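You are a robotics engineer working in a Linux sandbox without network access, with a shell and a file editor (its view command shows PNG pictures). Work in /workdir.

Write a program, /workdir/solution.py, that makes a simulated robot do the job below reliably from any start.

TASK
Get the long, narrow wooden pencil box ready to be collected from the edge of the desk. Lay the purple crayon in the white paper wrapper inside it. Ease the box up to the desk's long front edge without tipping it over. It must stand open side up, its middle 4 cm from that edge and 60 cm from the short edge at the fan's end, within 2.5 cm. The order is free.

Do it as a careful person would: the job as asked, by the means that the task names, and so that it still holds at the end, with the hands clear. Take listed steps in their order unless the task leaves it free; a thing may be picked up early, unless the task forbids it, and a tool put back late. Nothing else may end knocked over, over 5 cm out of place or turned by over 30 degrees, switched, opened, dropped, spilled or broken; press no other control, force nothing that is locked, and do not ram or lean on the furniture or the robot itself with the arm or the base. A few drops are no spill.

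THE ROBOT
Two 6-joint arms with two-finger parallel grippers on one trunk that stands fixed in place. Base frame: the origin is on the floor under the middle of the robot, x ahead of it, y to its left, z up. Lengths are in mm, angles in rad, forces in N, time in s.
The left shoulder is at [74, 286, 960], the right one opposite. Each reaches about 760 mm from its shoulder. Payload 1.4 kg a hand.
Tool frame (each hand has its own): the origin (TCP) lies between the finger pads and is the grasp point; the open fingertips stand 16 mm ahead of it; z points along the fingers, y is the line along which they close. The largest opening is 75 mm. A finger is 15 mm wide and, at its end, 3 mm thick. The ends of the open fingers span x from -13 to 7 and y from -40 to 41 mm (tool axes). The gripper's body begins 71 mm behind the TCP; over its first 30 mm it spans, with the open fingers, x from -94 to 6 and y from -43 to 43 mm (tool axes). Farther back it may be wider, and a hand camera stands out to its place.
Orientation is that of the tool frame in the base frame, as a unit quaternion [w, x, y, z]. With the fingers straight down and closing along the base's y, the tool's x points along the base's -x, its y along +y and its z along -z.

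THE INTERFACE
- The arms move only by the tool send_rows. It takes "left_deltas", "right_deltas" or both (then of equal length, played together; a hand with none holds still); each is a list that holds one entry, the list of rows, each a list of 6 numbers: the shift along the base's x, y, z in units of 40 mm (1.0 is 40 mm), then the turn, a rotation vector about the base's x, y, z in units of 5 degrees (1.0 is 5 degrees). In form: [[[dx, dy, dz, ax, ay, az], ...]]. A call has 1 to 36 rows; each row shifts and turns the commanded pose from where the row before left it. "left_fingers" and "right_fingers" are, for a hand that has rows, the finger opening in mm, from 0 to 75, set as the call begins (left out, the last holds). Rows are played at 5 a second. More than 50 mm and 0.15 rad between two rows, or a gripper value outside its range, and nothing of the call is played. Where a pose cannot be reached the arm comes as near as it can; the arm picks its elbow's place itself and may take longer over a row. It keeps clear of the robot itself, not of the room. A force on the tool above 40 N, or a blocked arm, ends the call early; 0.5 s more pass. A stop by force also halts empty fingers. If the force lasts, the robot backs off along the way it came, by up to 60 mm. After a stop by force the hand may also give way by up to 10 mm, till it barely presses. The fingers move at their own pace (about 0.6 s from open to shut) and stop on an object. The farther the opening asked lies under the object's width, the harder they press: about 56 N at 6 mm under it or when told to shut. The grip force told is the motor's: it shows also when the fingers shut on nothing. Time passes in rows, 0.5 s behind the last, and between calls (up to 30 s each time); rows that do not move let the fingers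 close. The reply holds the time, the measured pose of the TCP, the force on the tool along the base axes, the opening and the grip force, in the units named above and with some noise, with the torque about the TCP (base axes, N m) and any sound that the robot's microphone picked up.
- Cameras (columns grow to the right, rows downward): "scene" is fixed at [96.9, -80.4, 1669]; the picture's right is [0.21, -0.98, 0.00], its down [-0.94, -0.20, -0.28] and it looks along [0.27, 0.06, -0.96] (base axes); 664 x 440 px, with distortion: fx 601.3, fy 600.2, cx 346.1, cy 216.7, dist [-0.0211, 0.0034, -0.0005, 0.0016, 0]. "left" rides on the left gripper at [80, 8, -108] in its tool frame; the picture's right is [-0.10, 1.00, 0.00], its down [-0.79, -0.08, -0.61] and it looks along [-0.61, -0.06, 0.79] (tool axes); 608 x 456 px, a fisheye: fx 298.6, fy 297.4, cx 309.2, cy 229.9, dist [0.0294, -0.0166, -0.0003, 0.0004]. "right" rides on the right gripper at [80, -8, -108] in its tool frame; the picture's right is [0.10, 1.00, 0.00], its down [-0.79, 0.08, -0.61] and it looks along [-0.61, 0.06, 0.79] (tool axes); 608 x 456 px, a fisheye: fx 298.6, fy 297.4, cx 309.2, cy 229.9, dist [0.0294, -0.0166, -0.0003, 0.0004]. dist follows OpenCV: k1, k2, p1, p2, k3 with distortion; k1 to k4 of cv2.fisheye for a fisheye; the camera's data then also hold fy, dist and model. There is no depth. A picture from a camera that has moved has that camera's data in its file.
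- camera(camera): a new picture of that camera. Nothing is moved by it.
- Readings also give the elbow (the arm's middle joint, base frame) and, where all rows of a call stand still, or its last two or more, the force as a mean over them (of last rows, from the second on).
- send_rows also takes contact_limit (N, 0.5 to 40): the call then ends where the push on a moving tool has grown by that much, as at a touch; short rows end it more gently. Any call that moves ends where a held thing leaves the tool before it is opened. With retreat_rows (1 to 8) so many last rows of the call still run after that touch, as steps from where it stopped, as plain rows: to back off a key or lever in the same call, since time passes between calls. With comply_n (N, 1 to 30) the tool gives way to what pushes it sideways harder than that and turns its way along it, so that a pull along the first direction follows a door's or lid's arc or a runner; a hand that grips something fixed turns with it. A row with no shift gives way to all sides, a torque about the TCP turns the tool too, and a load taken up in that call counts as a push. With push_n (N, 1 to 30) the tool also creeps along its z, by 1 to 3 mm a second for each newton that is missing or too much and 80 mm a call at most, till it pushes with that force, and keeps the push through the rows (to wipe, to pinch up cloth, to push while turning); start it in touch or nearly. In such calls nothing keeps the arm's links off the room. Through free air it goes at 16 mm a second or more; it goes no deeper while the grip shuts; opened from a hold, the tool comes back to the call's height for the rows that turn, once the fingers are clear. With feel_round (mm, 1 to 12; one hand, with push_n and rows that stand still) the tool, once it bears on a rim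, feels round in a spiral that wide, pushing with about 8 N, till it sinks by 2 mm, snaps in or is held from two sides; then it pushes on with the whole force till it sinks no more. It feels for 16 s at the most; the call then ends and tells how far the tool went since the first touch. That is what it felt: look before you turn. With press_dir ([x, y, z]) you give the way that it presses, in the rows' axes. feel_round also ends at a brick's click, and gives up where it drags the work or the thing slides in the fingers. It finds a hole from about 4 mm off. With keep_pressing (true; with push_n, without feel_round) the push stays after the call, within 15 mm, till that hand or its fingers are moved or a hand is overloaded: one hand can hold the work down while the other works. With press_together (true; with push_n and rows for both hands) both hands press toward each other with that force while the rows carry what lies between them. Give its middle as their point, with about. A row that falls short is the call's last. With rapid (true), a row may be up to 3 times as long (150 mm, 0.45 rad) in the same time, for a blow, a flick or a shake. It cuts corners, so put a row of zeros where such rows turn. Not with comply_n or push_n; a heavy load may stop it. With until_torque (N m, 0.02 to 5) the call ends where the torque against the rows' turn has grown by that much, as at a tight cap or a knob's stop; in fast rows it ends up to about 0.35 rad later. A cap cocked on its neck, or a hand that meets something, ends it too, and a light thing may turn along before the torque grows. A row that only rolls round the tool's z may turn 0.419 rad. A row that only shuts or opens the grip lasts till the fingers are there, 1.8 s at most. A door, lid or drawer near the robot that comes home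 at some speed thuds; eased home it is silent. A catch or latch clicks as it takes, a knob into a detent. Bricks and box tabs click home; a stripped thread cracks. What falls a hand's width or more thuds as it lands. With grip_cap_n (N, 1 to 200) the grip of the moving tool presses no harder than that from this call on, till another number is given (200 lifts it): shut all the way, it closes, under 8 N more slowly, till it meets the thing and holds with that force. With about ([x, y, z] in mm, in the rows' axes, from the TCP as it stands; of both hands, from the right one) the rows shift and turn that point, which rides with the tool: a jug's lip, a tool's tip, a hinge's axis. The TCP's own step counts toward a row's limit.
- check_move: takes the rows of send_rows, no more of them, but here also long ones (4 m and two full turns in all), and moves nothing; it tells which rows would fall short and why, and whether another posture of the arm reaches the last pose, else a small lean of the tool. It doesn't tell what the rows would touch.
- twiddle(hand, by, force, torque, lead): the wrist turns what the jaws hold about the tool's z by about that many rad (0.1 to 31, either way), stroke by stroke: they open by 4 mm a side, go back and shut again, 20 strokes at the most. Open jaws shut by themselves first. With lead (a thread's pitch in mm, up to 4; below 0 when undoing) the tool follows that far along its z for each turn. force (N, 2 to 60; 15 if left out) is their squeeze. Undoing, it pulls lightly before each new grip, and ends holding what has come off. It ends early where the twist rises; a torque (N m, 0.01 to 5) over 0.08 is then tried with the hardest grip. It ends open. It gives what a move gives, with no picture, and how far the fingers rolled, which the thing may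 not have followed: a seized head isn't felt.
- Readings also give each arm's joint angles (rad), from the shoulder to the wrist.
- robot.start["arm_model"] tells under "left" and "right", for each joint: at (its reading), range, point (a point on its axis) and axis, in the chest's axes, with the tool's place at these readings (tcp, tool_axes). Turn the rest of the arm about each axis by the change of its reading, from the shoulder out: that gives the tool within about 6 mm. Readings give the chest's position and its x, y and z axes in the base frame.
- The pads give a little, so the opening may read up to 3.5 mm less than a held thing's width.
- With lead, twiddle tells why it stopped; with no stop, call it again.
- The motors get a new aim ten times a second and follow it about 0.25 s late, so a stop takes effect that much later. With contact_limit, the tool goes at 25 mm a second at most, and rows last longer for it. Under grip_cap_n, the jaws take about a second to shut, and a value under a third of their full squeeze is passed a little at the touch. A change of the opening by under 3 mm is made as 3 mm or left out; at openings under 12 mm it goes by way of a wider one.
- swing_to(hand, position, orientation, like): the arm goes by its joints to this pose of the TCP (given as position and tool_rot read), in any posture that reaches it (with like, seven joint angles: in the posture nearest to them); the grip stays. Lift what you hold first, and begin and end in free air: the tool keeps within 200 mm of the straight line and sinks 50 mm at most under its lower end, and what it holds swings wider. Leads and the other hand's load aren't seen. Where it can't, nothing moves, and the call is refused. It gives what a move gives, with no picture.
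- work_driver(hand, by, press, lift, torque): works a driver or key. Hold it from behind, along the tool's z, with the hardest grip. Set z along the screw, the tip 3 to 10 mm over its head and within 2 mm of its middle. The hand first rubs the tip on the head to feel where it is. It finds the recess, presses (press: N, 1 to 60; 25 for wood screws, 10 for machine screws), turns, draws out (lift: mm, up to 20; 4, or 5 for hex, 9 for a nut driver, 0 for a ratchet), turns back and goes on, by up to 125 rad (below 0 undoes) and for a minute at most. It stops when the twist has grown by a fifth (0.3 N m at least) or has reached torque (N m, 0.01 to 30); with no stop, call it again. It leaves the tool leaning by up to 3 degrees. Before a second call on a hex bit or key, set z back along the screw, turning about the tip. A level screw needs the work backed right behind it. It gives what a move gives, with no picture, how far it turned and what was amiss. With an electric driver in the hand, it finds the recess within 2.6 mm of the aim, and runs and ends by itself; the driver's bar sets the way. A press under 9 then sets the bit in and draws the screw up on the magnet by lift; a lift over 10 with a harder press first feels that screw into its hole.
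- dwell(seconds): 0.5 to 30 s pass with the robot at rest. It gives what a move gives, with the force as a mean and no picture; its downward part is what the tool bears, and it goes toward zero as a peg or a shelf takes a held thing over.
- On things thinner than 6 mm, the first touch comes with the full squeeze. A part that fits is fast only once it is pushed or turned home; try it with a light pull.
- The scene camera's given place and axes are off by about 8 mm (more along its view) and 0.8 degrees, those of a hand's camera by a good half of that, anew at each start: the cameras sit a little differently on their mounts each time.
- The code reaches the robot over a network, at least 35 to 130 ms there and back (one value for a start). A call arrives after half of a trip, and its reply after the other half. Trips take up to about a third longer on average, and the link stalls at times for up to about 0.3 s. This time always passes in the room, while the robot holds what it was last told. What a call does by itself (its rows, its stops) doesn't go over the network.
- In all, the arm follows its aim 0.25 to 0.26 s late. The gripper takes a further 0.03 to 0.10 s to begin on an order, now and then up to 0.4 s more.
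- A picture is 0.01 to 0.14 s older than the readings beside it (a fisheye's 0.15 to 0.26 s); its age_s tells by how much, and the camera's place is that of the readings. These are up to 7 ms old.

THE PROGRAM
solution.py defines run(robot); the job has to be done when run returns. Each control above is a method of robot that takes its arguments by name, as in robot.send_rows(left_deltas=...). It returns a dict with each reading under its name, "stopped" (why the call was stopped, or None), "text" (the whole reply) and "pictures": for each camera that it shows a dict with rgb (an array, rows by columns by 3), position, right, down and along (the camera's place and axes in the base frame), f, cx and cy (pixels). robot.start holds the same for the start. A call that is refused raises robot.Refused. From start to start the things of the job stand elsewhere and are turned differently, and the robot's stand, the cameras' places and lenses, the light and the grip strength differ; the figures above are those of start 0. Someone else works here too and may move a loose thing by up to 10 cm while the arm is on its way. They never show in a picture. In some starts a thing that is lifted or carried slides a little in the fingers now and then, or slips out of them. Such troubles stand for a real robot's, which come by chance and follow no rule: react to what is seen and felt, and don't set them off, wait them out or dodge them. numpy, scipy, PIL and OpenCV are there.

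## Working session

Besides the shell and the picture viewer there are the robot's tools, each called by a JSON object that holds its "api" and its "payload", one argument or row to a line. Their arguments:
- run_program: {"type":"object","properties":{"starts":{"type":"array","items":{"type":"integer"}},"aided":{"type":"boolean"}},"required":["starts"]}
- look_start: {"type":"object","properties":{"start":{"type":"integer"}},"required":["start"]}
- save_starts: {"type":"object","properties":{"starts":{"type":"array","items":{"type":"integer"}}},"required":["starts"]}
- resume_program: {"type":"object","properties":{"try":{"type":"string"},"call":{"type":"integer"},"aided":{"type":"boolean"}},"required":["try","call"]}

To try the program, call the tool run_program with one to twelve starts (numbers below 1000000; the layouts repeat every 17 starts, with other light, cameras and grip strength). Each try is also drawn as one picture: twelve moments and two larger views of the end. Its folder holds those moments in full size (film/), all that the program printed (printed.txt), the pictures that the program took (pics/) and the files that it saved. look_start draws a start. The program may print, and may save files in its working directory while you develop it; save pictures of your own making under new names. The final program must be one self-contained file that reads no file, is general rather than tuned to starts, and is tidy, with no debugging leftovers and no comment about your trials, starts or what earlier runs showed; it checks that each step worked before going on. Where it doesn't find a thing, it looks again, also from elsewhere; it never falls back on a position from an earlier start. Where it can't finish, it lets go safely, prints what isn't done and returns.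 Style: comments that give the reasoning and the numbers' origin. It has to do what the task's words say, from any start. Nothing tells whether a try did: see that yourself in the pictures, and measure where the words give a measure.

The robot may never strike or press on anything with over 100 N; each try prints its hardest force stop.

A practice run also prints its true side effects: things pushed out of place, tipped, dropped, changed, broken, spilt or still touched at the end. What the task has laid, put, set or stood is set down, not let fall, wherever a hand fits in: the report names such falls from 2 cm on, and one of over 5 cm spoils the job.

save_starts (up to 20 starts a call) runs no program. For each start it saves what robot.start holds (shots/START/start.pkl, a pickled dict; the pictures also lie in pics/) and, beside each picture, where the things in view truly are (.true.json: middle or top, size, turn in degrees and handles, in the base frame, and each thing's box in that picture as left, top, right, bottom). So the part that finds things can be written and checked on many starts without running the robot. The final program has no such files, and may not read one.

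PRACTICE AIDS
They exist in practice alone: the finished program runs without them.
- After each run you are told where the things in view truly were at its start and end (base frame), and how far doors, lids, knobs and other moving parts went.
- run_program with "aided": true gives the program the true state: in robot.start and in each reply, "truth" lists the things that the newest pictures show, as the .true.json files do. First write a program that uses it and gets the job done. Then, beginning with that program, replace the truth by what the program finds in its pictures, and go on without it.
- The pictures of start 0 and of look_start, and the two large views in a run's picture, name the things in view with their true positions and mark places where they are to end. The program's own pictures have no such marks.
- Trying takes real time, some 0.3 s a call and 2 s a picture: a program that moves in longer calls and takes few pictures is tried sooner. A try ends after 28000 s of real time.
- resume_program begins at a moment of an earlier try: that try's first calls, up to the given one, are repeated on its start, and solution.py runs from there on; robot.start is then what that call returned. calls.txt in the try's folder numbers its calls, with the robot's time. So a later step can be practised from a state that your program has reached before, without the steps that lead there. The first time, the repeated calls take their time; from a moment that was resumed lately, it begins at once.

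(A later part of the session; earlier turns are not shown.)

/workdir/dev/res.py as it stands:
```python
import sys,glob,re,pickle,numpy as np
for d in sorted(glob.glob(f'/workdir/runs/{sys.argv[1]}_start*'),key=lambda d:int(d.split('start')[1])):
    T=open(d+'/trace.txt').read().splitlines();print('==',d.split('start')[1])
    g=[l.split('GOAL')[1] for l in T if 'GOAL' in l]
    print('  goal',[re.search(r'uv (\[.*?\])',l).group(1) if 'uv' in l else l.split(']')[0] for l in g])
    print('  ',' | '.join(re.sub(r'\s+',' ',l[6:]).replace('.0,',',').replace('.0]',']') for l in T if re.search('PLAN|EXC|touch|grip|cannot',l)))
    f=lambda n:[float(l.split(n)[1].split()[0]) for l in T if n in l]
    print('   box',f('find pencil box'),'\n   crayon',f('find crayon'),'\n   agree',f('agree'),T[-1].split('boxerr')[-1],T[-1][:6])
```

{"api": "run_program", "payload": {
  "starts": [124,5],
  "aided": true
}}

```text
start 124: the program ran to its end; ended at 191 s after 115 calls; force stops 0; side effects: none; picture: runs/020_start124/film.png
truly, at the start (base frame, mm): crayon middle [192.0, 182.0, 764.0], turned 125.0 degrees; pencil box top [356.0, 47.0, 764.0], turned 135.0 degrees; pencil box middle [356.0, 47.0, 775.0], turned 135.0 degrees; walnut desk top [318.0, 417.0, 760.0], turned 45.0 degrees; felt board eraser middle [364.0, 279.0, 776.0], turned 53.0 degrees; winding key middle [409.0, 338.0, 796.0], turned to -0.0 degrees (shut 0.0, open 1440.0); notepad middle [283.0, 368.0, 764.0], turned -43.0 degrees; music box lid middle [459.0, 388.0, 850.0], turned to -0.0 degrees (shut 0.0, open 100.0); music box middle [460.0, 389.0, 797.0], turned 45.0 degrees; coin middle [346.0, 474.0, 761.0], turned 45.0 degrees; reading record card middle [180.0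, 470.0, 760.0], turned -45.0 degrees; tumbler middle [622.0, 311.0, 806.0], turned -45.0 degrees; coin middle [392.0, 484.0, 761.0], turned 75.0 degrees; checked duster middle [686.0, 108.0, 763.0], its own corners [[680.0, -139.0, 763.0], [914.0, 90.0, 764.0], [696.0, 331.0, 765.0], [463.0, 104.0, 764.0]], 100% lying open; coin middle [424.0, 523.0, 761.0], turned 105.0 degrees
truly, at the end (base frame, mm): crayon middle [297.0, -64.0, 768.0], turned 134.0 degrees; pencil box top [309.0, -75.0, 764.0], turned 134.0 degrees; pencil box middle [309.0, -75.0, 775.0], turned 134.0 degrees; walnut desk top [318.0, 417.0, 760.0], turned 45.0 degrees; reading record card middle [180.0, 470.0, 760.0], turned -45.0 degrees; coin middle [346.0, 474.0, 761.0], turned 45.0 degrees; notepad middle [283.0, 368.0, 764.0], turned -43.0 degrees; music box lid middle [459.0, 388.0, 850.0], turned to -0.0 degrees (shut 0.0, open 100.0); ink pad middle [321.0, 576.0, 767.0], turned 45.0 degrees; coin middle [392.0, 484.0, 761.0], turned 75.0 degrees; winding key middle [409.0, 338.0, 796.0], turned to -0.0 degrees (shut 0.0, open 1440.0); music box middle [460.0, 389.0, 797.0], turned 45.0 degrees; felt board eraser middle [364.0, 279.0, 776.0], turned 53.0 degrees; money box middle [502.0, 629.0, 800.0], turned 45.0 degrees; water jug middle [658.0, 474.0, 865.0], turned 45.0 degrees
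truly, parts that move: winding key turns from 0 (shut) to 1440 (open) degrees: -0 at the start, -0 to -0 on the way, -0 at the end; music box lid turns from 0 (shut) to 100 (open) degrees: -0 at the start, -0 to -0 on the way, -0 at the end; ink pad lid turns from 0 (shut) to 180 (open) degrees: 180 at the start, 180 to 180 on the way, 180 at the end
Done: the crayon lies in the box, and the box stands at its place by the edge.

start 5: the program ran to its end; ended at 202 s after 126 calls; force stops 0; side effects: none; picture: runs/020_start5/film.png
truly, at the start (base frame, mm): crayon middle [192.0, 182.0, 764.0], turned 125.0 degrees; pencil box top [356.0, 47.0, 764.0], turned 135.0 degrees; pencil box middle [356.0, 47.0, 775.0], turned 135.0 degrees; walnut desk top [318.0, 417.0, 760.0], turned 45.0 degrees; felt board eraser middle [364.0, 279.0, 776.0], turned 53.0 degrees; winding key middle [409.0, 338.0, 796.0], turned to -0.0 degrees (shut 0.0, open 1440.0); music box lid middle [459.0, 388.0, 850.0], turned to -0.0 degrees (shut 0.0, open 100.0); notepad middle [283.0, 368.0, 764.0], turned -43.0 degrees; music box middle [460.0, 389.0, 797.0], turned 45.0 degrees; coin middle [346.0, 474.0, 761.0], turned 45.0 degrees; coin middle [392.0, 484.0, 761.0], turned 75.0 degrees; reading record card middle [180.0, 470.0, 760.0], turned -45.0 degrees; tumbler middle [622.0, 311.0, 806.0], turned -45.0 degrees; coin middle [424.0, 523.0, 761.0], turned 105.0 degrees; ink pad middle [321.0, 576.0, 767.0], turned 45.0 degrees; water jug middle [658.0, 474.0, 865.0], turned 45.0 degrees
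truly, at the end (base frame, mm): crayon middle [292.0, -63.0, 768.0], turned 134.0 degrees; pencil box top [306.0, -72.0, 764.0], turned 134.0 degrees; pencil box middle [306.0, -72.0, 775.0], turned 134.0 degrees; walnut desk top [318.0, 417.0, 760.0], turned 45.0 degrees; reading record card middle [180.0, 470.0, 760.0], turned -45.0 degrees; coin middle [346.0, 474.0, 761.0], turned 45.0 degrees; notepad middle [283.0, 368.0, 764.0], turned -43.0 degrees; music box lid middle [459.0, 388.0, 850.0], turned to -0.0 degrees (shut 0.0, open 100.0); ink pad middle [321.0, 576.0, 767.0], turned 45.0 degrees; coin middle [392.0, 484.0, 761.0], turned 75.0 degrees; winding key middle [409.0, 338.0, 796.0], turned to -0.0 degrees (shut 0.0, open 1440.0); coin middle [424.0, 523.0, 761.0], turned 105.0 degrees; music box middle [460.0, 389.0, 797.0], turned 45.0 degrees; felt board eraser middle [364.0, 279.0, 776.0], turned 53.0 degrees; money box middle [502.0, 629.0, 800.0], turned 45.0 degrees; water jug middle [658.0, 474.0, 865.0], turned 45.0 degrees
truly, parts that move: winding key turns from 0 (shut) to 1440 (open) degrees: -0 at the start, -0 to -0 on the way, -0 at the end; music box lid turns from 0 (shut) to 100 (open) degrees: -0 at the start, -0 to -0 on the way, -0 at the end; ink pad lid turns from 0 (shut) to 180 (open) degrees: 180 at the start, 180 to 180 on the way, 180 at the end
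Done: the crayon lies in the box, and the box stands at its place by the edge.
```

```bash
cd /workdir/dev && python res.py 020; cat ../runs/018_start124/printed.txt; grep -n "find crayon\|PLAN\|EXC\|STOCK" ../runs/018_start124/trace.txt | head -20; head -60 ../runs/018_start124/calls.txt | cut -c1-150
```

```text
== 5
  goal ['[0.1, 0.7]', '[0.4, 3.2]', '[1.2, 6.8]', '[0.9, 5.5]']
   PLAN crayon left ([180, 10, -10], [-36, 0]) [180, 10, 0] [-24 0] |  touch h 4.3 F[-0.9, 1.4, 5.2] |  grip o 6.8 h 2.9 |  touch h 7.6 F[-1.7, 0.8, 6] | PLAN slide left [180, 10, 0] [0 0] |  grip o 59.8 h 11.4 |  touch h 13.6 F[2.1, -0.7, 10.2] | PLAN slide left [180, 10, 0] [0 0] |  grip o 59.8 h 8.6 |  touch h 9.1 F[0.3, 2.4, 5.1]
   box [0.89, 0.89, 0.89, 0.45, 0.89, 0.82, 0.69, 0.69, 0.91, 0.8, 0.64, 0.64, 0.91] 
   crayon [0.92, 0.92, 0.98, 0.99, 0.98, 0.95, 0.97] 
   agree [0.25, 0.34, 0.31, 0.3, 0.25, 0.24, 0.35, 0.5, 0.48, 0.47, 0.46, 0.36, 0.35, 0.37]  [3.6, 0.3]  52.6 
== 124
  goal ['[1.5, 1.6]', '[1.3, -1.7]', '[1.8, 1.9]', '[1.1, -4.8]']
   PLAN crayon left ([180, 10, -20], [-36, 0]) [180, 10, 0] [-24 0] |  touch h 7.6 F[-0.5, 1.8, 6.3] |  grip o 6.8 h 4.5 |  touch h 10.1 F[-1.3, 0.7, 4.1] | PLAN slide left [180, 10, 0] [0 0] |  grip o 59.8 h 9.1 |  touch h 11.6 F[1.5, 1.4, 7.1] | PLAN slide left [180, 10, 0] [0 0] |  grip o 59.8 h 7.8 |  touch h 7.6 F[0.6, 0.4, 5.4]
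   box [0.93, 0.93, 0.93, 0.45, 0.93, 0.81, 0.7, 0.93, 0.72, 0.57, 0.92] 
   crayon [0.84, 0.83, 0.95, 0.95, 0.97, 0.97, 0.96] 
   agree [0.25, 0.35, 0.33, 0.28, 0.28, 0.28, 0.44, 0.54, 0.46, 0.49, 0.39, 0.45]  [4.6, 0.3]  48.4 
Setback: the grip missed
Setback: no arm reaches both the crayon and the box
Setback: no arm reaches both the crayon and the box
Setback: no arm reaches both the crayon and the box
Setback: no arm reaches both the crayon and the box
Not done: the crayon is not in the box; the box is not at its place by the edge.
6:  4.8    find crayon 0.84 [198.8, 192.0] 124.0 vs truth [6.8, 10.0] -1.0
7:  4.8 STOCK lift 3.5261044176707266 ['the crayon is not in the box', 'the box is not at its place by the edge'] boxerr None
35: 25.0    find crayon 0.84 [187.6, 177.7] 124.0 vs truth [-4.4, -4.3] -1.0
36: 25.0 STOCK lift 3.5261044176707266 ['the crayon is not in the box', 'the box is not at its place by the edge'] boxerr [122.9, 50.8]
37: 25.4 PLAN crayon left ([180.0, 10.0, -20.0], [-36.0, 0.0]) [180.0, 10.0, 0.0] [-24   0]
43: 28.2    find crayon 0.95 [186.6, 178.3] 124.0 vs truth [-5.4, -3.7] -1.0
50: 30.3    find crayon 0.95 [188.1, 178.7] 124.0 vs truth [5.1, -42.3] -2.0
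62: 30.3 EXC Setback('the grip missed')
73: 33.7    find crayon 0.57 [177.4, 261.5] 116.0 vs truth [-0.6, -1.5] -10.0
74: 33.9    find crayon 0.06 [295.1, 71.2] 137.0 vs truth [117.1, -191.8] 11.0
80: 41.6    find crayon 0.29 [168.6, 78.6] 37.0 vs truth [-9.4, -184.4] -89.0
81: 41.9    find crayon 0.06 [299.0, 61.8] 317.0 vs truth [121.0, -201.2] 11.0
88: 50.5    find crayon 0.94 [171.0, 260.2] 125.0 vs truth [-7.0, -2.8] -1.0
90: 50.5 STOCK lift 3.5261044176707266 ['the crayon is not in the box', 'the box is not at its place by the edge'] boxerr [123.0, 50.9]
91: 50.7 EXC DeadEnd('no arm reaches both the crayon and the box')
94: 54.0    find crayon 0.57 [177.4, 261.5] 116.0 vs truth [-0.6, -1.5] -10.0
95: 54.3    find crayon 0.06 [295.1, 71.2] 137.0 vs truth [117.1, -191.8] 11.0
101: 62.2    find crayon 0.28 [167.8, 78.9] 37.0 vs truth [-10.2, -184.1] -89.0
102: 62.4    find crayon 0.06 [354.8, 2.7] 136.0 vs truth [176.8, -260.3] 10.0
109: 70.8    find crayon 0.93 [172.3, 259.2] 124.0 vs truth [-5.7, -3.8] -2.0
1 3.4 s send_rows
2 7.2 s send_rows
3 7.2 s camera
4 14.6 s send_rows
5 14.6 s camera
6 20.8 s send_rows
7 20.8 s camera
8 25.9 s send_rows
9 26.0 s camera
10 32.4 s send_rows
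11 32.4 s camera
12 38.7 s send_rows
13 38.8 s camera
14 42.8 s check_move
15 46.4 s send_rows
16 46.5 s camera
17 51.3 s send_rows
18 52.2 s send_rows
19 53.2 s send_rows
20 53.3 s camera
21 56.3 s send_rows
22 57.3 s send_rows
23 58.2 s send_rows
24 59.2 s send_rows
25 60.2 s send_rows
26 61.1 s send_rows
27 63.1 s send_rows
28 65.5 s send_rows
29 67.4 s send_rows
30 69.8 s send_rows
31 71.8 s send_rows
32 72.7 s send_rows
33 74.1 s send_rows
34 75.2 s send_rows
35 76.2 s send_rows
36 77.4 s send_rows
37 78.8 s send_rows
38 82.3 s send_rows
39 82.4 s camera
40 89.6 s send_rows
41 89.7 s camera
42 101.4 s send_rows
43 105.4 s send_rows
44 105.5 s camera
45 117.5 s send_rows
46 117.8 s camera
47 125.1 s send_rows
48 125.2 s camera
49 137.3 s send_rows
50 141.3 s send_rows
51 141.3 s camera
52 153.4 s send_rows
53 153.7 s camera
54 160.9 s send_rows
55 160.9 s camera
56 173.0 s send_rows
57 177.0 s send_rows
58 177.1 s camera
59 188.5 s send_rows
60 188.8 s camera
```

{"api": "resume_program", "payload": {
  "try": "018_start124",
  "call": 38,
  "aided": true
}}

```text
start 124: the program ran to its end; ended at 706 s after 167 calls; force stops 0; side effects: none; picture: runs/021_start124/film.png
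truly, at the start (base frame, mm): crayon middle [192.0, 182.0, 764.0], turned 125.0 degrees; pencil box top [356.0, 47.0, 764.0], turned 135.0 degrees; pencil box middle [356.0, 47.0, 775.0], turned 135.0 degrees; walnut desk top [318.0, 417.0, 760.0], turned 45.0 degrees; felt board eraser middle [364.0, 279.0, 776.0], turned 53.0 degrees; winding key middle [409.0, 338.0, 796.0], turned to -0.0 degrees (shut 0.0, open 1440.0); notepad middle [283.0, 368.0, 764.0], turned -43.0 degrees; music box lid middle [459.0, 388.0, 850.0], turned to -0.0 degrees (shut 0.0, open 100.0); music box middle [460.0, 389.0, 797.0], turned 45.0 degrees; coin middle [346.0, 474.0, 761.0], turned 45.0 degrees; reading record card middle [180.0, 470.0, 760.0], turned -45.0 degrees; tumbler middle [622.0, 311.0, 806.0], turned -45.0 degrees; coin middle [392.0, 484.0, 761.0], turned 75.0 degrees; checked duster middle [686.0, 108.0, 763.0], its own corners [[680.0, -139.0, 763.0], [914.0, 90.0, 764.0], [696.0, 331.0, 765.0], [463.0, 104.0, 764.0]], 100% lying open; coin middle [424.0, 523.0, 761.0], turned 105.0 degrees
truly, at the end (base frame, mm): crayon middle [153.0, 248.0, 764.0], turned 158.0 degrees; pencil box top [356.0, 47.0, 764.0], turned 135.0 degrees; pencil box middle [356.0, 47.0, 775.0], turned 135.0 degrees; walnut desk top [318.0, 417.0, 760.0], turned 45.0 degrees; reading record card middle [180.0, 470.0, 760.0], turned -45.0 degrees; rubber stamp middle [205.0, 601.0, 799.0], turned -33.0 degrees; coin middle [346.0, 474.0, 761.0], turned 45.0 degrees; notepad middle [283.0, 368.0, 764.0], turned -43.0 degrees; ink pad middle [321.0, 576.0, 767.0], turned 45.0 degrees; music box lid middle [459.0, 388.0, 850.0], turned to -0.0 degrees (shut 0.0, open 100.0); coin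 middle [392.0, 484.0, 761.0], turned 75.0 degrees; winding key middle [409.0, 338.0, 796.0], turned to -0.0 degrees (shut 0.0, open 1440.0); coin middle [424.0, 523.0, 761.0], turned 105.0 degrees; ink pad lid middle [374.0, 629.0, 772.0], turned to 180.0 degrees (shut 0.0, open 180.0); music box middle [460.0, 389.0, 797.0], turned 45.0 degrees; felt board eraser middle [364.0, 279.0, 776.0], turned 53.0 degrees
truly, parts that move: winding key turns from 0 (shut) to 1440 (open) degrees: -0 at the start, -0 to -0 on the way, -0 at the end; music box lid turns from 0 (shut) to 100 (open) degrees: -0 at the start, -0 to -0 on the way, -0 at the end; ink pad lid turns from 0 (shut) to 180 (open) degrees: 180 at the start, 180 to 180 on the way, 180 at the end; money box lid turns from 0 (shut) to 110 (open) degrees: -0 at the start, -0 to -0 on the way, -0 at the end; dial turns from 0 (shut) to 355 (open) degrees: 0 at the start, 0 to 0 on the way, 0 at the end; small spray bottle trigger turns from 0 (shut) to 20 (open) degrees: -0 at the start, -0 to -0 on the way, -0 at the end
Setback: the hand's picture does not match the desk
Setback: the hand's picture does not match the desk
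Setback: the hand's picture does not match the desk
Setback: the crayon is nowhere to be seen
Setback: the crayon is nowhere to be seen
Setback: the crayon is nowhere to be seen
Setback: the crayon is nowhere to be seen
Not done: the crayon is not in the box; the box is not at its place by the edge.
```

```bash
cd /workdir/dev && cut -c1-190 ../runs/021_start124/trace.txt | sed -n 1,175p | grep -v "mount\| pic " | tail -120
```

```text
 19.2   look shift [1.5, 20.2, -1.0] turn [0.8, 3.3, 2.7] h 220.0
 22.2    find crayon 0.93 [182.8, 273.7] 125.0 vs truth [4.8, 10.7] -1.0
 22.2       l t118 n17 aim [250.0, 480.0, 225.0] [-0.0, -0.0, 0.0] err [2.5, -3.5, 0.0] [0.1, -0.5, -1.3] F[-2.1, -1.9, -0.8] o74.8 
 22.2 STOCK lift 3.5261044176707266 ['the crayon is not in the box', 'the box is not at its place by the edge'] boxerr None
 22.3       r t121 n10 aim [370.4, -273.7, 221.8] [42.3, 10.0, 0.0] err [-7.3, -1.7, -0.9] [-0.6, 0.5, -0.5] F[-3.7, -1.0, -1.5] o75.0 
 26.0    reg doubt 1.0 agree 0.25 [3.4, 11.8, -5.4] [1.5, -3.5, -1.3]
 26.0   look shift [11.7, 12.9, 1.1] turn [1.5, -3.5, -1.3] h 222.0
 26.2   GOAL [311.2, -62.4] 44.6 42.3 err uv [1.7, 3.3] cam [-549.3, -517.2]
 26.2       r t126 n5 aim [444.6, -225.8, 221.8] [44.6, 10.0, 0.0] err [0.9, 1.9, 3.8] [0.3, -0.4, 0.3] F[-6.0, -1.2, -2.8] o75.0 
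 29.6    reg doubt 0.4 agree 0.34 [-1.4, 0.4, -0.6] [0.2, 0.1, -0.1]
 29.6   look shift [10.2, 13.7, 0.6] turn [1.7, -3.4, -1.3] h 225.2
 29.8   GOAL [312.0, -62.9] 44.5 44.6 err uv [1.9, 2.4] cam [-468.3, -549.0]
 29.8       r t131 n4 aim [409.5, -190.2, 221.8] [44.6, 10.0, 0.0] err [3.1, 0.9, -3.9] [-0.1, 0.8, 0.2] F[4.7, 1.2, 1.9] o75.0 
 33.6    reg doubt 0.4 agree 0.34 [-1.1, 3.5, 3.5] [-0.2, 0.3, -0.1]
 33.6   look shift [8.6, 16.7, 3.5] turn [1.5, -3.1, -1.4] h 220.8
 33.8   GOAL [313.8, -64.8] 44.4 44.6 err uv [1.8, -0.2] cam [-462.3, -500.5]
 33.8       r t137 n6 aim [444.1, -296.5, 221.8] [44.6, 10.0, 0.0] err [-0.5, -1.5, 3.2] [-0.6, -0.8, -0.1] F[-5.2, 0.0, -2.9] o75.0 
 36.7    reg doubt 0.4 agree 0.28 [-0.4, -1.4, 0.6] [-0.8, -0.5, 0.1]
 36.7   look shift [9.0, 14.0, 3.7] turn [0.7, -3.5, -1.3] h 225.2
 36.9   GOAL [316.7, -68.2] 44.4 44.6 err uv [1.5, -4.8] cam [-521.7, -599.8]
 36.9       r t143 n11 aim [250.0, -480.0, 225.0] [-0.0, -0.0, 0.0] err [2.6, 2.5, -3.6] [0.9, -0.3, 0.0] F[0.2, 0.2, 0.2] o75.0 
 37.5    find pencil box 0.93 [355.4, 44.4] 135.2 vs truth [-0.6, -2.6] 0.2
 40.8    find crayon 0.57 [179.4, 261.3] 115.0 vs truth [1.4, -1.7] -11.0
 41.1    find crayon 0.07 [305.8, 62.9] 313.0 vs truth [127.8, -200.1] 7.0
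 41.1       l t150 n16 aim [334.3, 65.2, 221.8] [-44.8, 10.0, 0.0] err [-2.6, 0.8, 2.8] [-0.1, 0.1, 0.3] F[-4.2, 4.3, -1.4] o74.8 
 46.4    reg doubt 1.0 agree 0.33 [-0.6, 3.6, 3.8] [1.8, 3.6, 2.4]
 46.4   look shift [-4.4, 9.5, -2.5] turn [1.8, 3.6, 2.4] h 222.0
 49.6    find crayon 0.28 [150.7, 61.8] 36.0 vs truth [-27.3, -201.2] -90.0
 49.8    find crayon 0.06 [356.9, 1.9] 137.0 vs truth [178.9, -261.1] 11.0
 49.8       l t162 n17 aim [250.0, 480.0, 225.0] [-0.0, -0.0, 0.0] err [1.6, -1.1, -1.9] [0.3, 0.2, 0.3] F[-1.9, -2.2, -2.4] o74.8 
 49.8       l t166 n17 aim [290.0, 199.7, 221.8] [-90.0, 10.0, 0.0] err [-2.1, 3.4, -0.2] [0.3, 0.3, 0.2] F[-1.8, 1.6, -1.7] o74.8 
 55.1    reg doubt 1.0 agree 0.32 [-5.5, 4.3, -0.7] [0.7, 3.4, 2.7]
 55.1   look shift [-7.1, 4.9, -1.2] turn [0.7, 3.4, 2.7] h 220.4
 58.1    find crayon 0.94 [173.9, 258.6] 125.0 vs truth [-4.1, -4.4] -1.0
 58.1       l t178 n17 aim [250.0, 480.0, 225.0] [-0.0, -0.0, 0.0] err [3.0, -3.3, -1.2] [-0.1, -0.7, -0.9] F[-1.9, -1.9, -2.7] o74.8 
 58.1 STOCK lift 3.5261044176707266 ['the crayon is not in the box', 'the box is not at its place by the edge'] boxerr [123.2, 53.5]
 58.3 PLAN none
 58.6 PLAN slide left [210.0, -20.0, -10.0] [-36   0]
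 58.6       l t181 n12 aim [194.6, 229.1, 95.0] [-25.0, -20.0, -10.0] err [-0.2, 1.4, 1.4] [0.7, 0.1, 0.1] F[-0.5, 1.2, 0.1] o74.8 
 61.2    reg doubt 1.0 agree 0.09 [1.3, -21.4, 3.3] [1.3, -1.3, 2.5]
 63.7    reg doubt 1.5 agree 0.10 [15.7, -21.6, 5.5] [1.2, 2.0, 2.6]
 63.7 EXC Setback("the hand's picture does not match the desk")
 63.7       l t189 n12 aim [250.0, 480.0, 225.0] [-0.0, -0.0, 0.0] err [-0.8, -1.5, -0.8] [0.0, 0.1, 0.3] F[-2.1, -3.2, -1.9] o74.8 
 64.2    find pencil box 0.93 [355.4, 44.4] 135.2 vs truth [-0.6, -2.6] 0.2
 67.2    find crayon 0.57 [179.4, 261.3] 115.0 vs truth [1.4, -1.7] -11.0
 67.4    find crayon 0.07 [305.7, 62.9] 312.0 vs truth [127.7, -200.1] 6.0
 67.5       l t196 n17 aim [334.3, 65.2, 221.8] [-44.8, 10.0, 0.0] err [-0.2, 0.8, 2.0] [-0.5, 0.1, -0.6] F[-6.2, 4.3, -4.7] o74.8 
 72.8    reg doubt 1.0 agree 0.33 [-1.4, 3.7, 4.8] [1.8, 3.6, 2.3]
 72.8   look shift [-4.8, 9.6, -1.5] turn [1.8, 3.6, 2.3] h 222.2
 75.8    find crayon 0.27 [167.0, 74.6] 43.0 vs truth [-11.0, -188.4] -83.0
 76.0    find crayon 0.06 [301.2, 64.1] 316.0 vs truth [123.2, -198.9] 10.0
 76.0       l t208 n17 aim [250.0, 480.0, 225.0] [-0.0, -0.0, 0.0] err [-0.9, -1.5, -1.7] [0.3, 0.0, 0.3] F[-2.6, -1.8, -1.9] o74.8 
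 76.1       l t212 n17 aim [290.0, 199.7, 221.8] [-90.0, 10.0, 0.0] err [-0.5, 3.6, -0.3] [0.6, 0.4, 0.5] F[-2.1, 1.4, -1.4] o74.8 
 81.6    reg doubt 1.0 agree 0.32 [-5.8, 4.8, 0.8] [0.8, 3.4, 2.7]
 81.6   look shift [-7.3, 5.6, 0.3] turn [0.8, 3.4, 2.7] h 221.8
 84.6    find crayon 0.93 [173.9, 258.6] 125.0 vs truth [-4.1, -4.4] -1.0
 84.6       l t224 n17 aim [250.0, 480.0, 225.0] [-0.0, -0.0, 0.0] err [2.5, -2.4, -0.6] [0.2, -0.7, -1.1] F[-2.7, -1.7, -1.3] o74.8 
 84.6 STOCK lift 3.5261044176707266 ['the crayon is not in the box', 'the box is not at its place by the edge'] boxerr [123.2, 53.5]
 84.8 PLAN none
 85.1 PLAN slide left [210.0, -20.0, -10.0] [-36   0]
 85.1       l t228 n12 aim [194.6, 229.1, 95.0] [-25.0, -20.0, -10.0] err [-0.0, 2.5, 3.1] [0.3, 0.2, 0.3] F[-1.2, 1.8, 1.0] o74.8 
 87.7    reg doubt 1.0 agree 0.11 [-15.4, 3.3, -3.1] [-0.8, -1.9, 2.3]
 90.2    reg doubt 1.5 agree 0.10 [-3.1, -1.1, 0.7] [0.2, 0.8, 2.3]
 90.2 EXC Setback("the hand's picture does not match the desk")
 90.2       l t236 n12 aim [250.0, 480.0, 225.0] [-0.0, -0.0, 0.0] err [-0.2, -1.1, -1.7] [0.2, 0.2, 0.1] F[-2.5, -2.2, -2.2] o74.8 
 90.8    find pencil box 0.93 [355.4, 44.4] 135.2 vs truth [-0.6, -2.6] 0.2
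 93.7    find crayon 0.57 [179.4, 261.3] 115.0 vs truth [1.4, -1.7] -11.0
 93.9    find crayon 0.07 [305.7, 62.9] 312.0 vs truth [127.7, -200.1] 6.0
 94.0       l t243 n17 aim [334.3, 65.2, 221.8] [-44.8, 10.0, 0.0] err [-1.5, 0.7, 1.6] [-0.7, 0.1, -0.3] F[-4.0, 3.2, -2.8] o74.8 
 99.0    reg doubt 1.0 agree 0.33 [-0.2, 2.6, 5.0] [1.8, 3.7, 2.3]
 99.0   look shift [-4.0, 8.4, -1.5] turn [1.8, 3.7, 2.3] h 221.9
102.0    find crayon 0.29 [164.1, 69.7] 33.0 vs truth [-13.9, -193.3] 87.0
102.2    find crayon 0.06 [302.2, 63.1] 316.0 vs truth [124.2, -199.9] 10.0
102.3       l t254 n17 aim [250.0, 480.0, 225.0] [-0.0, -0.0, 0.0] err [1.9, -2.4, -3.2] [0.3, 0.0, 0.1] F[-1.3, 0.2, 0.4] o74.8 
102.3       l t258 n17 aim [290.0, 199.7, 221.8] [-90.0, 10.0, 0.0] err [-2.7, 4.3, 1.2] [0.4, 0.2, 0.7] F[-2.8, 1.2, -2.7] o74.8 
108.0    reg doubt 1.0 agree 0.32 [-6.4, 4.9, 0.8] [0.8, 3.3, 2.7]
108.0   look shift [-7.8, 5.8, 0.1] turn [0.8, 3.3, 2.7] h 223.2
111.0    find crayon 0.94 [173.7, 259.0] 125.0 vs truth [-4.3, -4.0] -1.0
111.0       l t271 n17 aim [250.0, 480.0, 225.0] [-0.0, -0.0, 0.0] err [2.7, -4.4, -0.1] [-0.1, -0.8, -1.5] F[-2.7, -2.5, -1.5] o74.8 
111.0 STOCK lift 3.5261044176707266 ['the crayon is not in the box', 'the box is not at its place by the edge'] boxerr [123.2, 53.5]
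111.3 PLAN none
111.6 PLAN slide left [210.0, -20.0, -20.0] [-36   0]
111.6       l t274 n12 aim [194.3, 229.5, 95.0] [-25.0, -20.0, -20.0] err [-0.0, 2.9, 1.2] [0.6, 0.4, 0.2] F[1.5, -0.3, 1.1] o74.8 
114.1    reg doubt 1.0 agree 0.11 [6.4, -25.0, 8.2] [0.7, -0.8, 2.8]
116.5    reg doubt 1.5 agree 0.10 [5.2, -26.7, 7.8] [1.3, -1.1, 2.6]
116.5 EXC Setback("the hand's picture does not match the desk")
116.5       l t282 n12 aim [250.0, 480.0, 225.0] [-0.0, -0.0, 0.0] err [0.6, -2.9, -0.7] [-0.2, 0.0, 0.2] F[-2.2, -1.7, -3.1] o74.8 
117.0    find pencil box 0.93 [355.4, 44.4] 135.2 vs truth [-0.6, -2.6] 0.2
120.2    find crayon 0.57 [179.4, 261.3] 115.0 vs truth [1.4, -1.7] -11.0
120.5    find crayon 0.07 [305.7, 62.9] 312.0 vs truth [127.7, -200.1] 6.0
120.5       l t289 n17 aim [334.3, 65.2, 221.8] [-44.8, 10.0, 0.0] err [-1.0, 2.8, 1.0] [-0.2, -0.1, -0.1] F[-4.7, 3.7, -3.5] o74.8 
126.0    reg doubt 1.0 agree 0.33 [-0.2, 1.9, 5.0] [1.9, 3.7, 2.4]
126.0   look shift [-3.9, 8.1, -1.5] turn [1.9, 3.7, 2.4] h 221.2
129.1    find crayon 0.30 [165.9, 73.3] 32.0 vs truth [-12.1, -189.7] 86.0
129.3    find crayon 0.06 [299.6, 59.5] 315.0 vs truth [121.6, -203.5] 9.0
129.3       l t302 n17 aim [250.0, 480.0, 225.0] [-0.0, -0.0, 0.0] err [-1.3, -1.6, -1.4] [0.3, 0.1, 0.0] F[-2.7, -2.6, -2.3] o74.8 
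129.4       l t306 n17 aim [290.0, 199.7, 221.8] [-90.0, 10.0, 0.0] err [-0.8, 1.8, -0.2] [0.6, 0.4, 0.4] F[-0.8, 0.9, -0.9] o74.8 
135.2    reg doubt 1.0 agree 0.31 [-5.5, 4.9, 0.0] [0.8, 3.4, 2.7]
135.2   look shift [-7.0, 5.6, -0.4] turn [0.8, 3.4, 2.7] h 221.2
138.4    find crayon 0.94 [174.2, 258.2] 125.0 vs truth [-3.8, -4.8] -1.0
138.4       l t318 n17 aim [250.0, 480.0, 225.0] [-0.0, -0.0, 0.0] err [2.1, -2.7, 0.2] [0.2, -0.7, -1.1] F[-3.0, -1.9, -1.9] o74.8 
138.4 STOCK lift 3.5261044176707266 ['the crayon is not in the box', 'the box is not at its place by the edge'] boxerr [123.2, 53.5]
138.6 PLAN none
138.9 PLAN slide left [210.0, -20.0, 0.0] [-36   0]
138.9       l t322 n12 aim [194.9, 228.7, 95.0] [-25.0, -20.0, 0.0] err [-1.4, 2.0, 1.5] [0.3, 0.1, 0.6] F[-2.0, 1.6, 1.1] o74.8 
141.5    reg doubt 1.0 agree 0.15 [19.6, -29.5, 5.1] [1.9, 1.6, 3.1]
144.1    reg doubt 1.5 agree 0.15 [17.7, -35.7, 7.8] [3.1, 1.1, 3.1]
144.1   look shift [16.2, -26.8, 6.1] turn [3.1, 1.1, 3.1] h 102.6
144.3    find crayon 0.63 [203.3, 224.9] 304.0 vs truth [25.3, -38.1] -2.0
144.3       l t331 n6 still h 102.4 F[-1.5, 2.2, 0.8] o41.9 
144.4       l t332 n2 aim [214.0, 201.0, 82.6] [-22.8, -21.7, 1.7] err [3.2, -0.7, 1.5] [0.0, -0.3, 0.2] F[-0.1, 0.4, 2.1] o41.9 
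144.4       l t333 n2 aim [218.7, 198.0, 62.8] [-24.4, -20.8, 0.9] err [0.3, -0.1, 0.2] [0.1, -0.1, 0.2] F[1.3, 1.1, 2.8] o41.9 
144.4       l t334 n2 aim [223.5, 195.1, 43.0] [-26.0, -20.0, 0.0] err [-1.6, 0.5, -0.1] [0.2, 0.3, -0.2] F[1.8, -1.3, -0.1] o41.9 
146.0    reg doubt 0.4 agree 0.19 [4.3, 8.9, 0.2] [-0.5, 1.6, 0.1]
146.0   look shift [16.6, -19.1, 6.0] turn [2.6, 2.7, 3.1] h 42.8
146.2    find crayon 0.97 [194.1, 236.8] 125.0 vs truth [16.1, -26.2] -1.0
146.2       l t336 n1 aim [214.8, 207.3, 43.0] [-25.0, -20.0, 0.0] err [-1.7, -0.4, -2.9] [-0.1, 1.0, -0.2] F[4.0, -1.5, -2.2] o41.9 
146.2       l t337 n1 aim [214.8, 207.3, 43.0] [-25.0, -20.0, 0.0] err [-0.3, 0.2, 0.0] [-0.2, -0.2, -0.2] F[0.1, -0.2, -1.4] o41.9 
147.9    reg doubt 0.4 agree 0.20 [8.9, -9.8, -1.6] [-0.3, 0.1, -0.3]
147.9   look shift [25.0, -29.7, 4.5] turn [2.4, 2.8, 2.8] h 41.5
```

View /workdir/runs/021_start124/film.png

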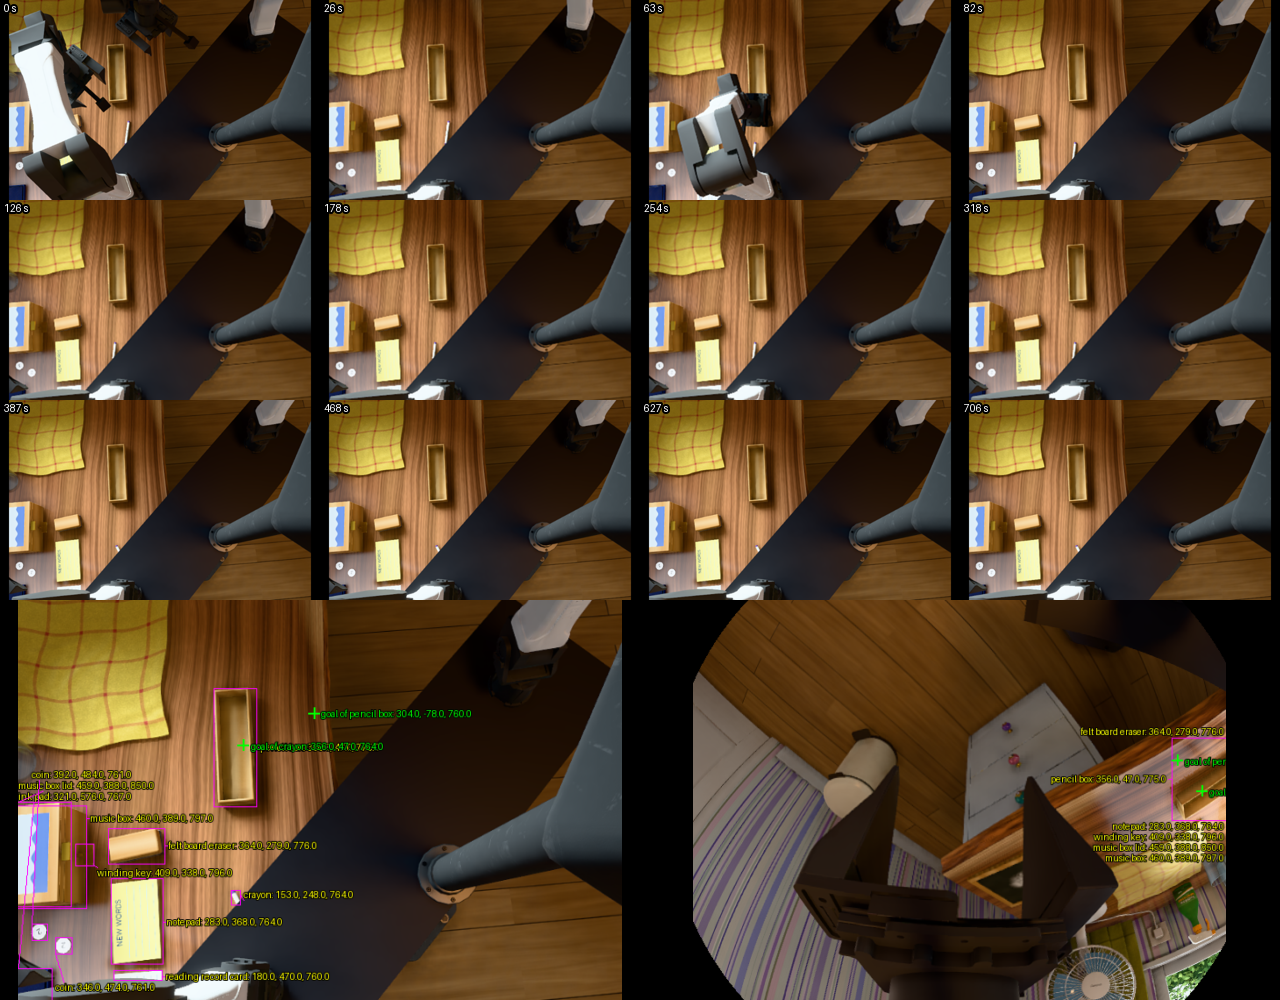

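```bash
cd /workdir/dev && cut -c1-170 ../runs/021_start124/trace.txt | sed -n 175,260p | grep -v "mount"; cat show.py
```

```text
147.9   look shift [25.0, -29.7, 4.5] turn [2.4, 2.8, 2.8] h 41.5
148.1    find crayon 0.81 [209.1, 218.7] 304.0 vs truth [31.1, -44.3] -2.0
148.1       l t340 n1 aim [229.3, 188.9, 43.0] [-26.0, -20.0, 0.0] err [2.1, -0.9, 0.6] [-0.5, -1.1, 0.4] F[-2.6, 1.4, 0.9] o41.9 
148.1   pic 25 left
149.6    reg doubt 0.4 agree 0.18 [3.4, -2.7, -1.2] [0.0, -0.4, -0.1]
149.6   look shift [29.3, -32.3, 3.5] turn [2.4, 2.4, 2.7] h 42.6
149.9    find crayon 0.84 [207.9, 222.1] 124.0 vs truth [29.9, -40.9] -2.0
149.9       l t342 n1 aim [228.0, 192.3, 43.0] [-26.0, -20.0, 0.0] err [2.2, -1.7, 0.3] [-0.0, -0.1, -0.1] F[-2.6, 0.2, 0.5] o41.9 
149.9   pic 26 left
151.5    reg doubt 0.4 agree 0.18 [-1.3, -1.5, 1.0] [0.4, -0.0, -0.1]
151.5   look shift [28.1, -33.0, 4.3] turn [2.8, 2.4, 2.6] h 44.2
151.8    find crayon 0.81 [212.0, 216.5] 304.0 vs truth [34.0, -46.5] -2.0
151.8       l t345 n2 aim [229.5, 189.4, 37.8] [-26.2, -20.0, 0.3] err [-1.1, 1.0, 1.5] [0.4, 0.4, -0.1] F[0.0, -0.6, 1.9] o41.9 
151.8       l t347 n3 aim [230.0, 188.8, 31.5] [-26.2, -20.0, 0.2] err [-0.9, 0.9, -0.2] [0.3, 0.2, -0.1] F[-0.2, -0.6, 1.9] o41.9 
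151.8       l t348 n2 aim [230.5, 188.3, 25.1] [-26.1, -20.0, 0.2] err [1.0, -0.9, 0.3] [-0.2, -0.4, 0.2] F[-0.2, -0.6, 0.9] o41.9 
151.8       l t348 n2 aim [231.0, 187.7, 18.7] [-26.1, -20.0, 0.1] err [-0.9, 0.5, -0.6] [-0.0, 0.1, 0.1] F[-2.1, 0.5, 2.8] o41.9 
151.8       l t349 n2 aim [231.6, 187.2, 12.4] [-26.0, -20.0, 0.1] err [-1.2, 0.7, 0.2] [0.0, 0.1, 0.1] F[-2.0, -0.6, 1.9] o41.9 
151.8       l t350 n2 aim [232.1, 186.6, 6.0] [-26.0, -20.0, 0.0] err [-1.4, 1.2, -0.3] [0.3, 0.4, -0.2] F[-1.2, 0.1, 2.2] o41.9 
151.8       l t352 n7 still h 3.7 F[-0.5, 0.9, 4.0] o41.9 
151.8   touch h 3.7 F[-0.5, 0.9, 4.0]
151.8       l t356 n6 still h 3.1 F[-0.7, 0.7, 4.7] o14.8 
151.8       l t358 n7 still h 3.0 F[-0.2, 0.1, 5.1] o14.8 
151.8       l t360 n6 still h 2.9 F[-0.2, 0.0, 4.4] o6.8 
151.8   grip o 6.8 h 2.9
151.8       l t361 n2 aim [232.3, 189.6, 9.6] [-26.6, -20.9, 0.8] err [-1.4, -0.8, -6.1] [-0.4, 0.3, 0.1] F[3.9, -2.5, -3.0] o6.8 
151.8       l t362 n4 aim [232.3, 189.0, 16.2] [-26.4, -20.7, 0.7] err [0.8, -1.7, -3.0] [-0.6, -0.3, -0.2] F[1.1, -0.4, -4.2] o6.8 
151.8       l t363 n3 aim [232.2, 188.4, 22.9] [-26.3, -20.5, 0.5] err [-0.7, 0.5, -0.1] [-0.1, 0.0, 0.2] F[1.1, 0.0, -4.6] o6.8 
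151.8       l t364 n2 aim [232.2, 187.8, 29.6] [-26.2, -20.3, 0.3] err [-0.3, 0.3, 0.3] [0.1, 0.2, -0.0] F[1.0, 0.7, -3.3] o6.8 
151.8       l t365 n2 aim [232.1, 187.2, 36.3] [-26.1, -20.2, 0.2] err [1.8, -0.4, -1.5] [0.0, -0.3, -0.0] F[0.2, -0.1, -4.0] o6.8 
151.8       l t366 n3 aim [232.1, 186.6, 43.0] [-26.0, -20.0, 0.0] err [1.4, -0.1, -1.3] [0.0, -0.6, -0.1] F[0.8, 0.7, -3.7] o6.8 
151.8       l t367 n1 aim [227.2, 190.6, 43.0] [-25.0, -20.0, 0.0] err [5.5, -3.5, 1.4] [-0.5, -0.8, -0.6] F[3.0, -2.6, -1.3] o6.8 
151.8       l t368 n1 aim [227.2, 190.6, 43.0] [-25.0, -20.0, 0.0] err [-1.7, 0.6, 0.8] [-0.2, -0.0, 0.2] F[-0.7, -0.6, -2.0] o6.8 
151.8       l t369 n2 aim [225.5, 191.1, 37.0] [-24.8, -19.9, -0.2] err [-2.5, 1.7, 4.5] [0.4, 0.7, 0.2] F[-0.1, -1.3, 0.8] o6.8 
151.8       l t370 n4 aim [225.5, 191.1, 30.3] [-24.8, -19.9, -0.2] err [-1.4, -0.4, -0.2] [-0.1, 0.5, 0.4] F[-0.5, -1.1, 1.8] o6.8 
151.8       l t371 n2 aim [225.5, 191.1, 23.5] [-24.8, -19.9, -0.2] err [-0.0, -0.6, 0.7] [-0.1, 0.0, 0.2] F[-1.2, -1.4, 1.8] o6.8 
151.8       l t372 n3 aim [225.5, 191.1, 16.8] [-24.8, -19.9, -0.2] err [-0.8, -0.5, 0.8] [-0.1, -0.1, 0.1] F[0.2, -0.2, 2.5] o6.8 
151.8       l t373 n3 aim [225.5, 191.1, 10.0] [-24.8, -19.9, -0.2] err [0.0, -0.6, 0.5] [-0.2, -0.1, 0.0] F[-1.2, -0.6, 2.9] o6.8 
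151.8       l t375 n7 still h 3.1 F[-0.8, -0.3, 4.2] o6.8 
151.8   touch h 3.1 F[-0.8, -0.3, 4.2]
151.8       l t377 n6 still h 3.3 F[-2.6, -1.9, 5.8] o24.4 
151.8       l t378 n2 aim [222.4, 187.0, 9.9] [-24.4, -20.0, -1.6] err [2.1, 5.1, -5.6] [1.4, -0.5, -0.3] F[0.5, -1.8, -0.8] o24.8 
151.8       l t380 n4 aim [223.0, 187.8, 16.5] [-24.5, -20.0, -1.3] err [-0.1, 2.5, -1.3] [0.5, -0.0, -0.5] F[1.7, -1.4, -3.7] o24.8 
151.8       l t381 n3 aim [223.7, 188.6, 23.2] [-24.6, -20.0, -1.0] err [0.5, 1.5, -0.8] [0.4, 0.1, -0.1] F[0.3, -1.1, -1.8] o24.8 
151.8       l t382 n3 aim [224.3, 189.5, 29.8] [-24.7, -20.0, -0.7] err [1.5, -1.3, 0.2] [-0.3, -0.4, -0.0] F[1.2, -0.2, -2.1] o24.8 
151.8       l t383 n2 aim [224.9, 190.3, 36.4] [-24.7, -19.9, -0.4] err [-3.2, 0.2, -0.4] [-0.2, 0.6, 0.0] F[0.0, 0.6, -2.2] o24.8 
151.8       l t384 n4 aim [225.5, 191.1, 95.0] [-24.8, -19.9, -0.2] err [0.4, -0.9, 0.8] [-0.4, -0.0, 0.2] F[0.6, -0.7, -1.9] o24.8 
151.8       l t387 n12 aim [250.0, 480.0, 225.0] [-0.0, -0.0, 0.0] err [1.1, -1.1, 1.6] [0.9, -0.6, 0.3] F[-2.4, -2.7, -2.2] o74.5 
151.9   pic 27 scene
152.4    find pencil box 0.93 [355.4, 44.4] 135.2 vs truth [-0.6, -2.6] 0.2
155.6    find crayon 0.38 [194.8, 406.0] 215.0 vs truth [41.8, 158.0] 57.0
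155.8    find crayon 0.07 [305.7, 62.9] 312.0 vs truth [152.7, -185.1] -26.0
155.8       l t395 n17 aim [334.3, 65.2, 221.8] [-44.8, 10.0, 0.0] err [1.7, 1.6, 2.3] [-0.6, 0.2, -0.4] F[-3.8, 2.7, -1.9] o74.5 
155.8   pic 28 left
161.2    reg doubt 1.0 agree 0.33 [-0.3, 4.7, 5.1] [1.6, 3.7, 2.3]
161.2   look shift [-4.0, 10.1, -0.9] turn [1.6, 3.7, 2.3] h 223.2
164.4    find crayon 0.26 [554.3, 380.3] 75.0 vs truth [401.3, 132.3] -83.0
164.7    find crayon 0.06 [300.0, 59.9] 316.0 vs truth [147.0, -188.1] -22.0
164.7       l t407 n17 aim [250.0, 480.0, 225.0] [-0.0, -0.0, 0.0] err [0.3, -2.0, -1.1] [0.2, 0.2, 0.1] F[-1.9, -2.1, -1.7] o74.5 
164.7       l t411 n17 aim [290.0, 199.7, 221.8] [-90.0, 10.0, 0.0] err [-2.3, 4.1, -0.4] [0.4, 0.2, 0.5] F[-2.2, 1.8, -2.3] o74.5 
164.7   pic 29 left
170.4    reg doubt 1.0 agree 0.32 [-6.0, 5.1, 1.1] [0.8, 3.3, 2.7]
170.4   look shift [-7.4, 5.9, 0.5] turn [0.8, 3.3, 2.7] h 221.9
173.6    find crayon 0.40 [150.8, 247.2] 152.0 vs truth [-2.2, -0.8] -6.0
173.9    find crayon 0.20 [390.4, -9.3] -5.0 vs truth [237.4, -257.3] 17.0
173.9       l t423 n17 aim [250.0, 480.0, 225.0] [-0.0, -0.0, 0.0] err [1.4, -3.2, 0.3] [0.1, -0.6, -1.1] F[-2.2, -2.1, -2.6] o74.5 
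173.9       r t427 n17 aim [290.0, -119.7, 221.8] [90.0, 10.0, 0.0] err [-4.0, -4.9, 0.6] [-0.5, -0.0, -0.4] F[-1.6, -2.0, -1.6] o75.0 
173.9   pic 30 right
180.0    reg doubt 1.0 agree 0.27 [-12.1, 1.2, 1.0] [1.9, -2.1, -1.4]
180.0   look shift [-5.4, 5.0, 4.4] turn [1.9, -2.1, -1.4] h 226.8
183.2    find crayon 0.41 [153.6, 245.9] 152.0 vs truth [0.6, -2.1] -6.0
183.4    find crayon 0.20 [406.0, 84.9] 211.0 vs truth [253.0, -163.1] 53.0
183.4       r t440 n17 aim [250.0, -480.0, 225.0] [-0.0, -0.0, 0.0] err [2.5, 4.4, 0.6] [-0.2, -0.7, 0.9] F[-1.6, 0.3, -0.7] o75.0 
183.5       l t443 n12 aim [420.3, 250.0, 221.8] [-0.0, 10.0, 0.0] err [-0.3, 0.0, 1.8] [-0.4, 0.2, 0.4] F[-3.2, 0.9, -0.8] o74.5 
183.5   pic 31 left
187.4    reg doubt 1.0 agree 0.45 [-0.0, 2.0, 7.1] [-2.1, 3.8, 2.4]
187.4   look shift [-6.7, 2.1, 1.2] turn [-2.1, 3.8, 2.4] h 224.7
190.6    find crayon 0.32 [315.7, 342.9] 269.0 vs truth [162.7, 94.9] -69.0
190.8    find crayon 0.14 [336.0, 95.5] 314.0 vs truth [183.0, -152.5] -24.0
190.9       l t453 n12 aim [250.0, 480.0, 225.0] [-0.0, -0.0, 0.0] err [1.2, 0.0, -1.7] [0.1, -0.1, 0.5] F[-0.9, -0.8, -0.7] o74.5 
190.9       r t457 n17 aim [390.3, -50.0, 221.8] [-0.0, 10.0, 0.0] err [-1.5, -2.0, 1.8] [0.7, 0.4, 0.1] F[-4.0, -4.3, -3.2] o75.0 
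190.9   pic 32 right
from common import *
L=log(int(sys.argv[2]),sys.argv[1]);n=[int(a) for a in sys.argv[3:]]
ims=[]
for k in n:
    im=L[k]['pic']['rgb'].copy();cv2.putText(im,str(k),(5,25),0,0.8,(0,255,0),2);ims.append(im)
grid(ims,min(3,len(ims)),'m1.png')
```

```bash
cd /workdir/dev && grep -n " pic " ../runs/021_start124/trace.txt | sed -n 1,30p | tr '\n' ';'; python show.py 021 124 9 10 22 23 27 29
```

```text
1:  0.1   pic 0 scene;7:  5.1   pic 1 left;15: 13.8   pic 2 left;23: 22.3   pic 3 right;29: 26.2   pic 4 right;35: 29.9   pic 5 right;41: 33.8   pic 6 right;47: 36.9   pic 7 scene;52: 41.1   pic 8 left;60: 49.8   pic 9 left;70: 58.7   pic 10 left;76: 63.7   pic 11 scene;81: 67.5   pic 12 left;89: 76.1   pic 13 left;99: 85.1   pic 14 left;105: 90.3   pic 15 scene;110: 94.0   pic 16 left;118:102.3   pic 17 left;128:111.6   pic 18 left;134:116.5   pic 19 scene;139:120.5   pic 20 left;147:129.4   pic 21 left;157:138.9   pic 22 left;167:144.4   pic 23 left;173:146.2   pic 24 left;178:148.1   pic 25 left;183:149.9   pic 26 left;222:151.9   pic 27 scene;227:155.8   pic 28 left;235:164.7   pic 29 left;
```

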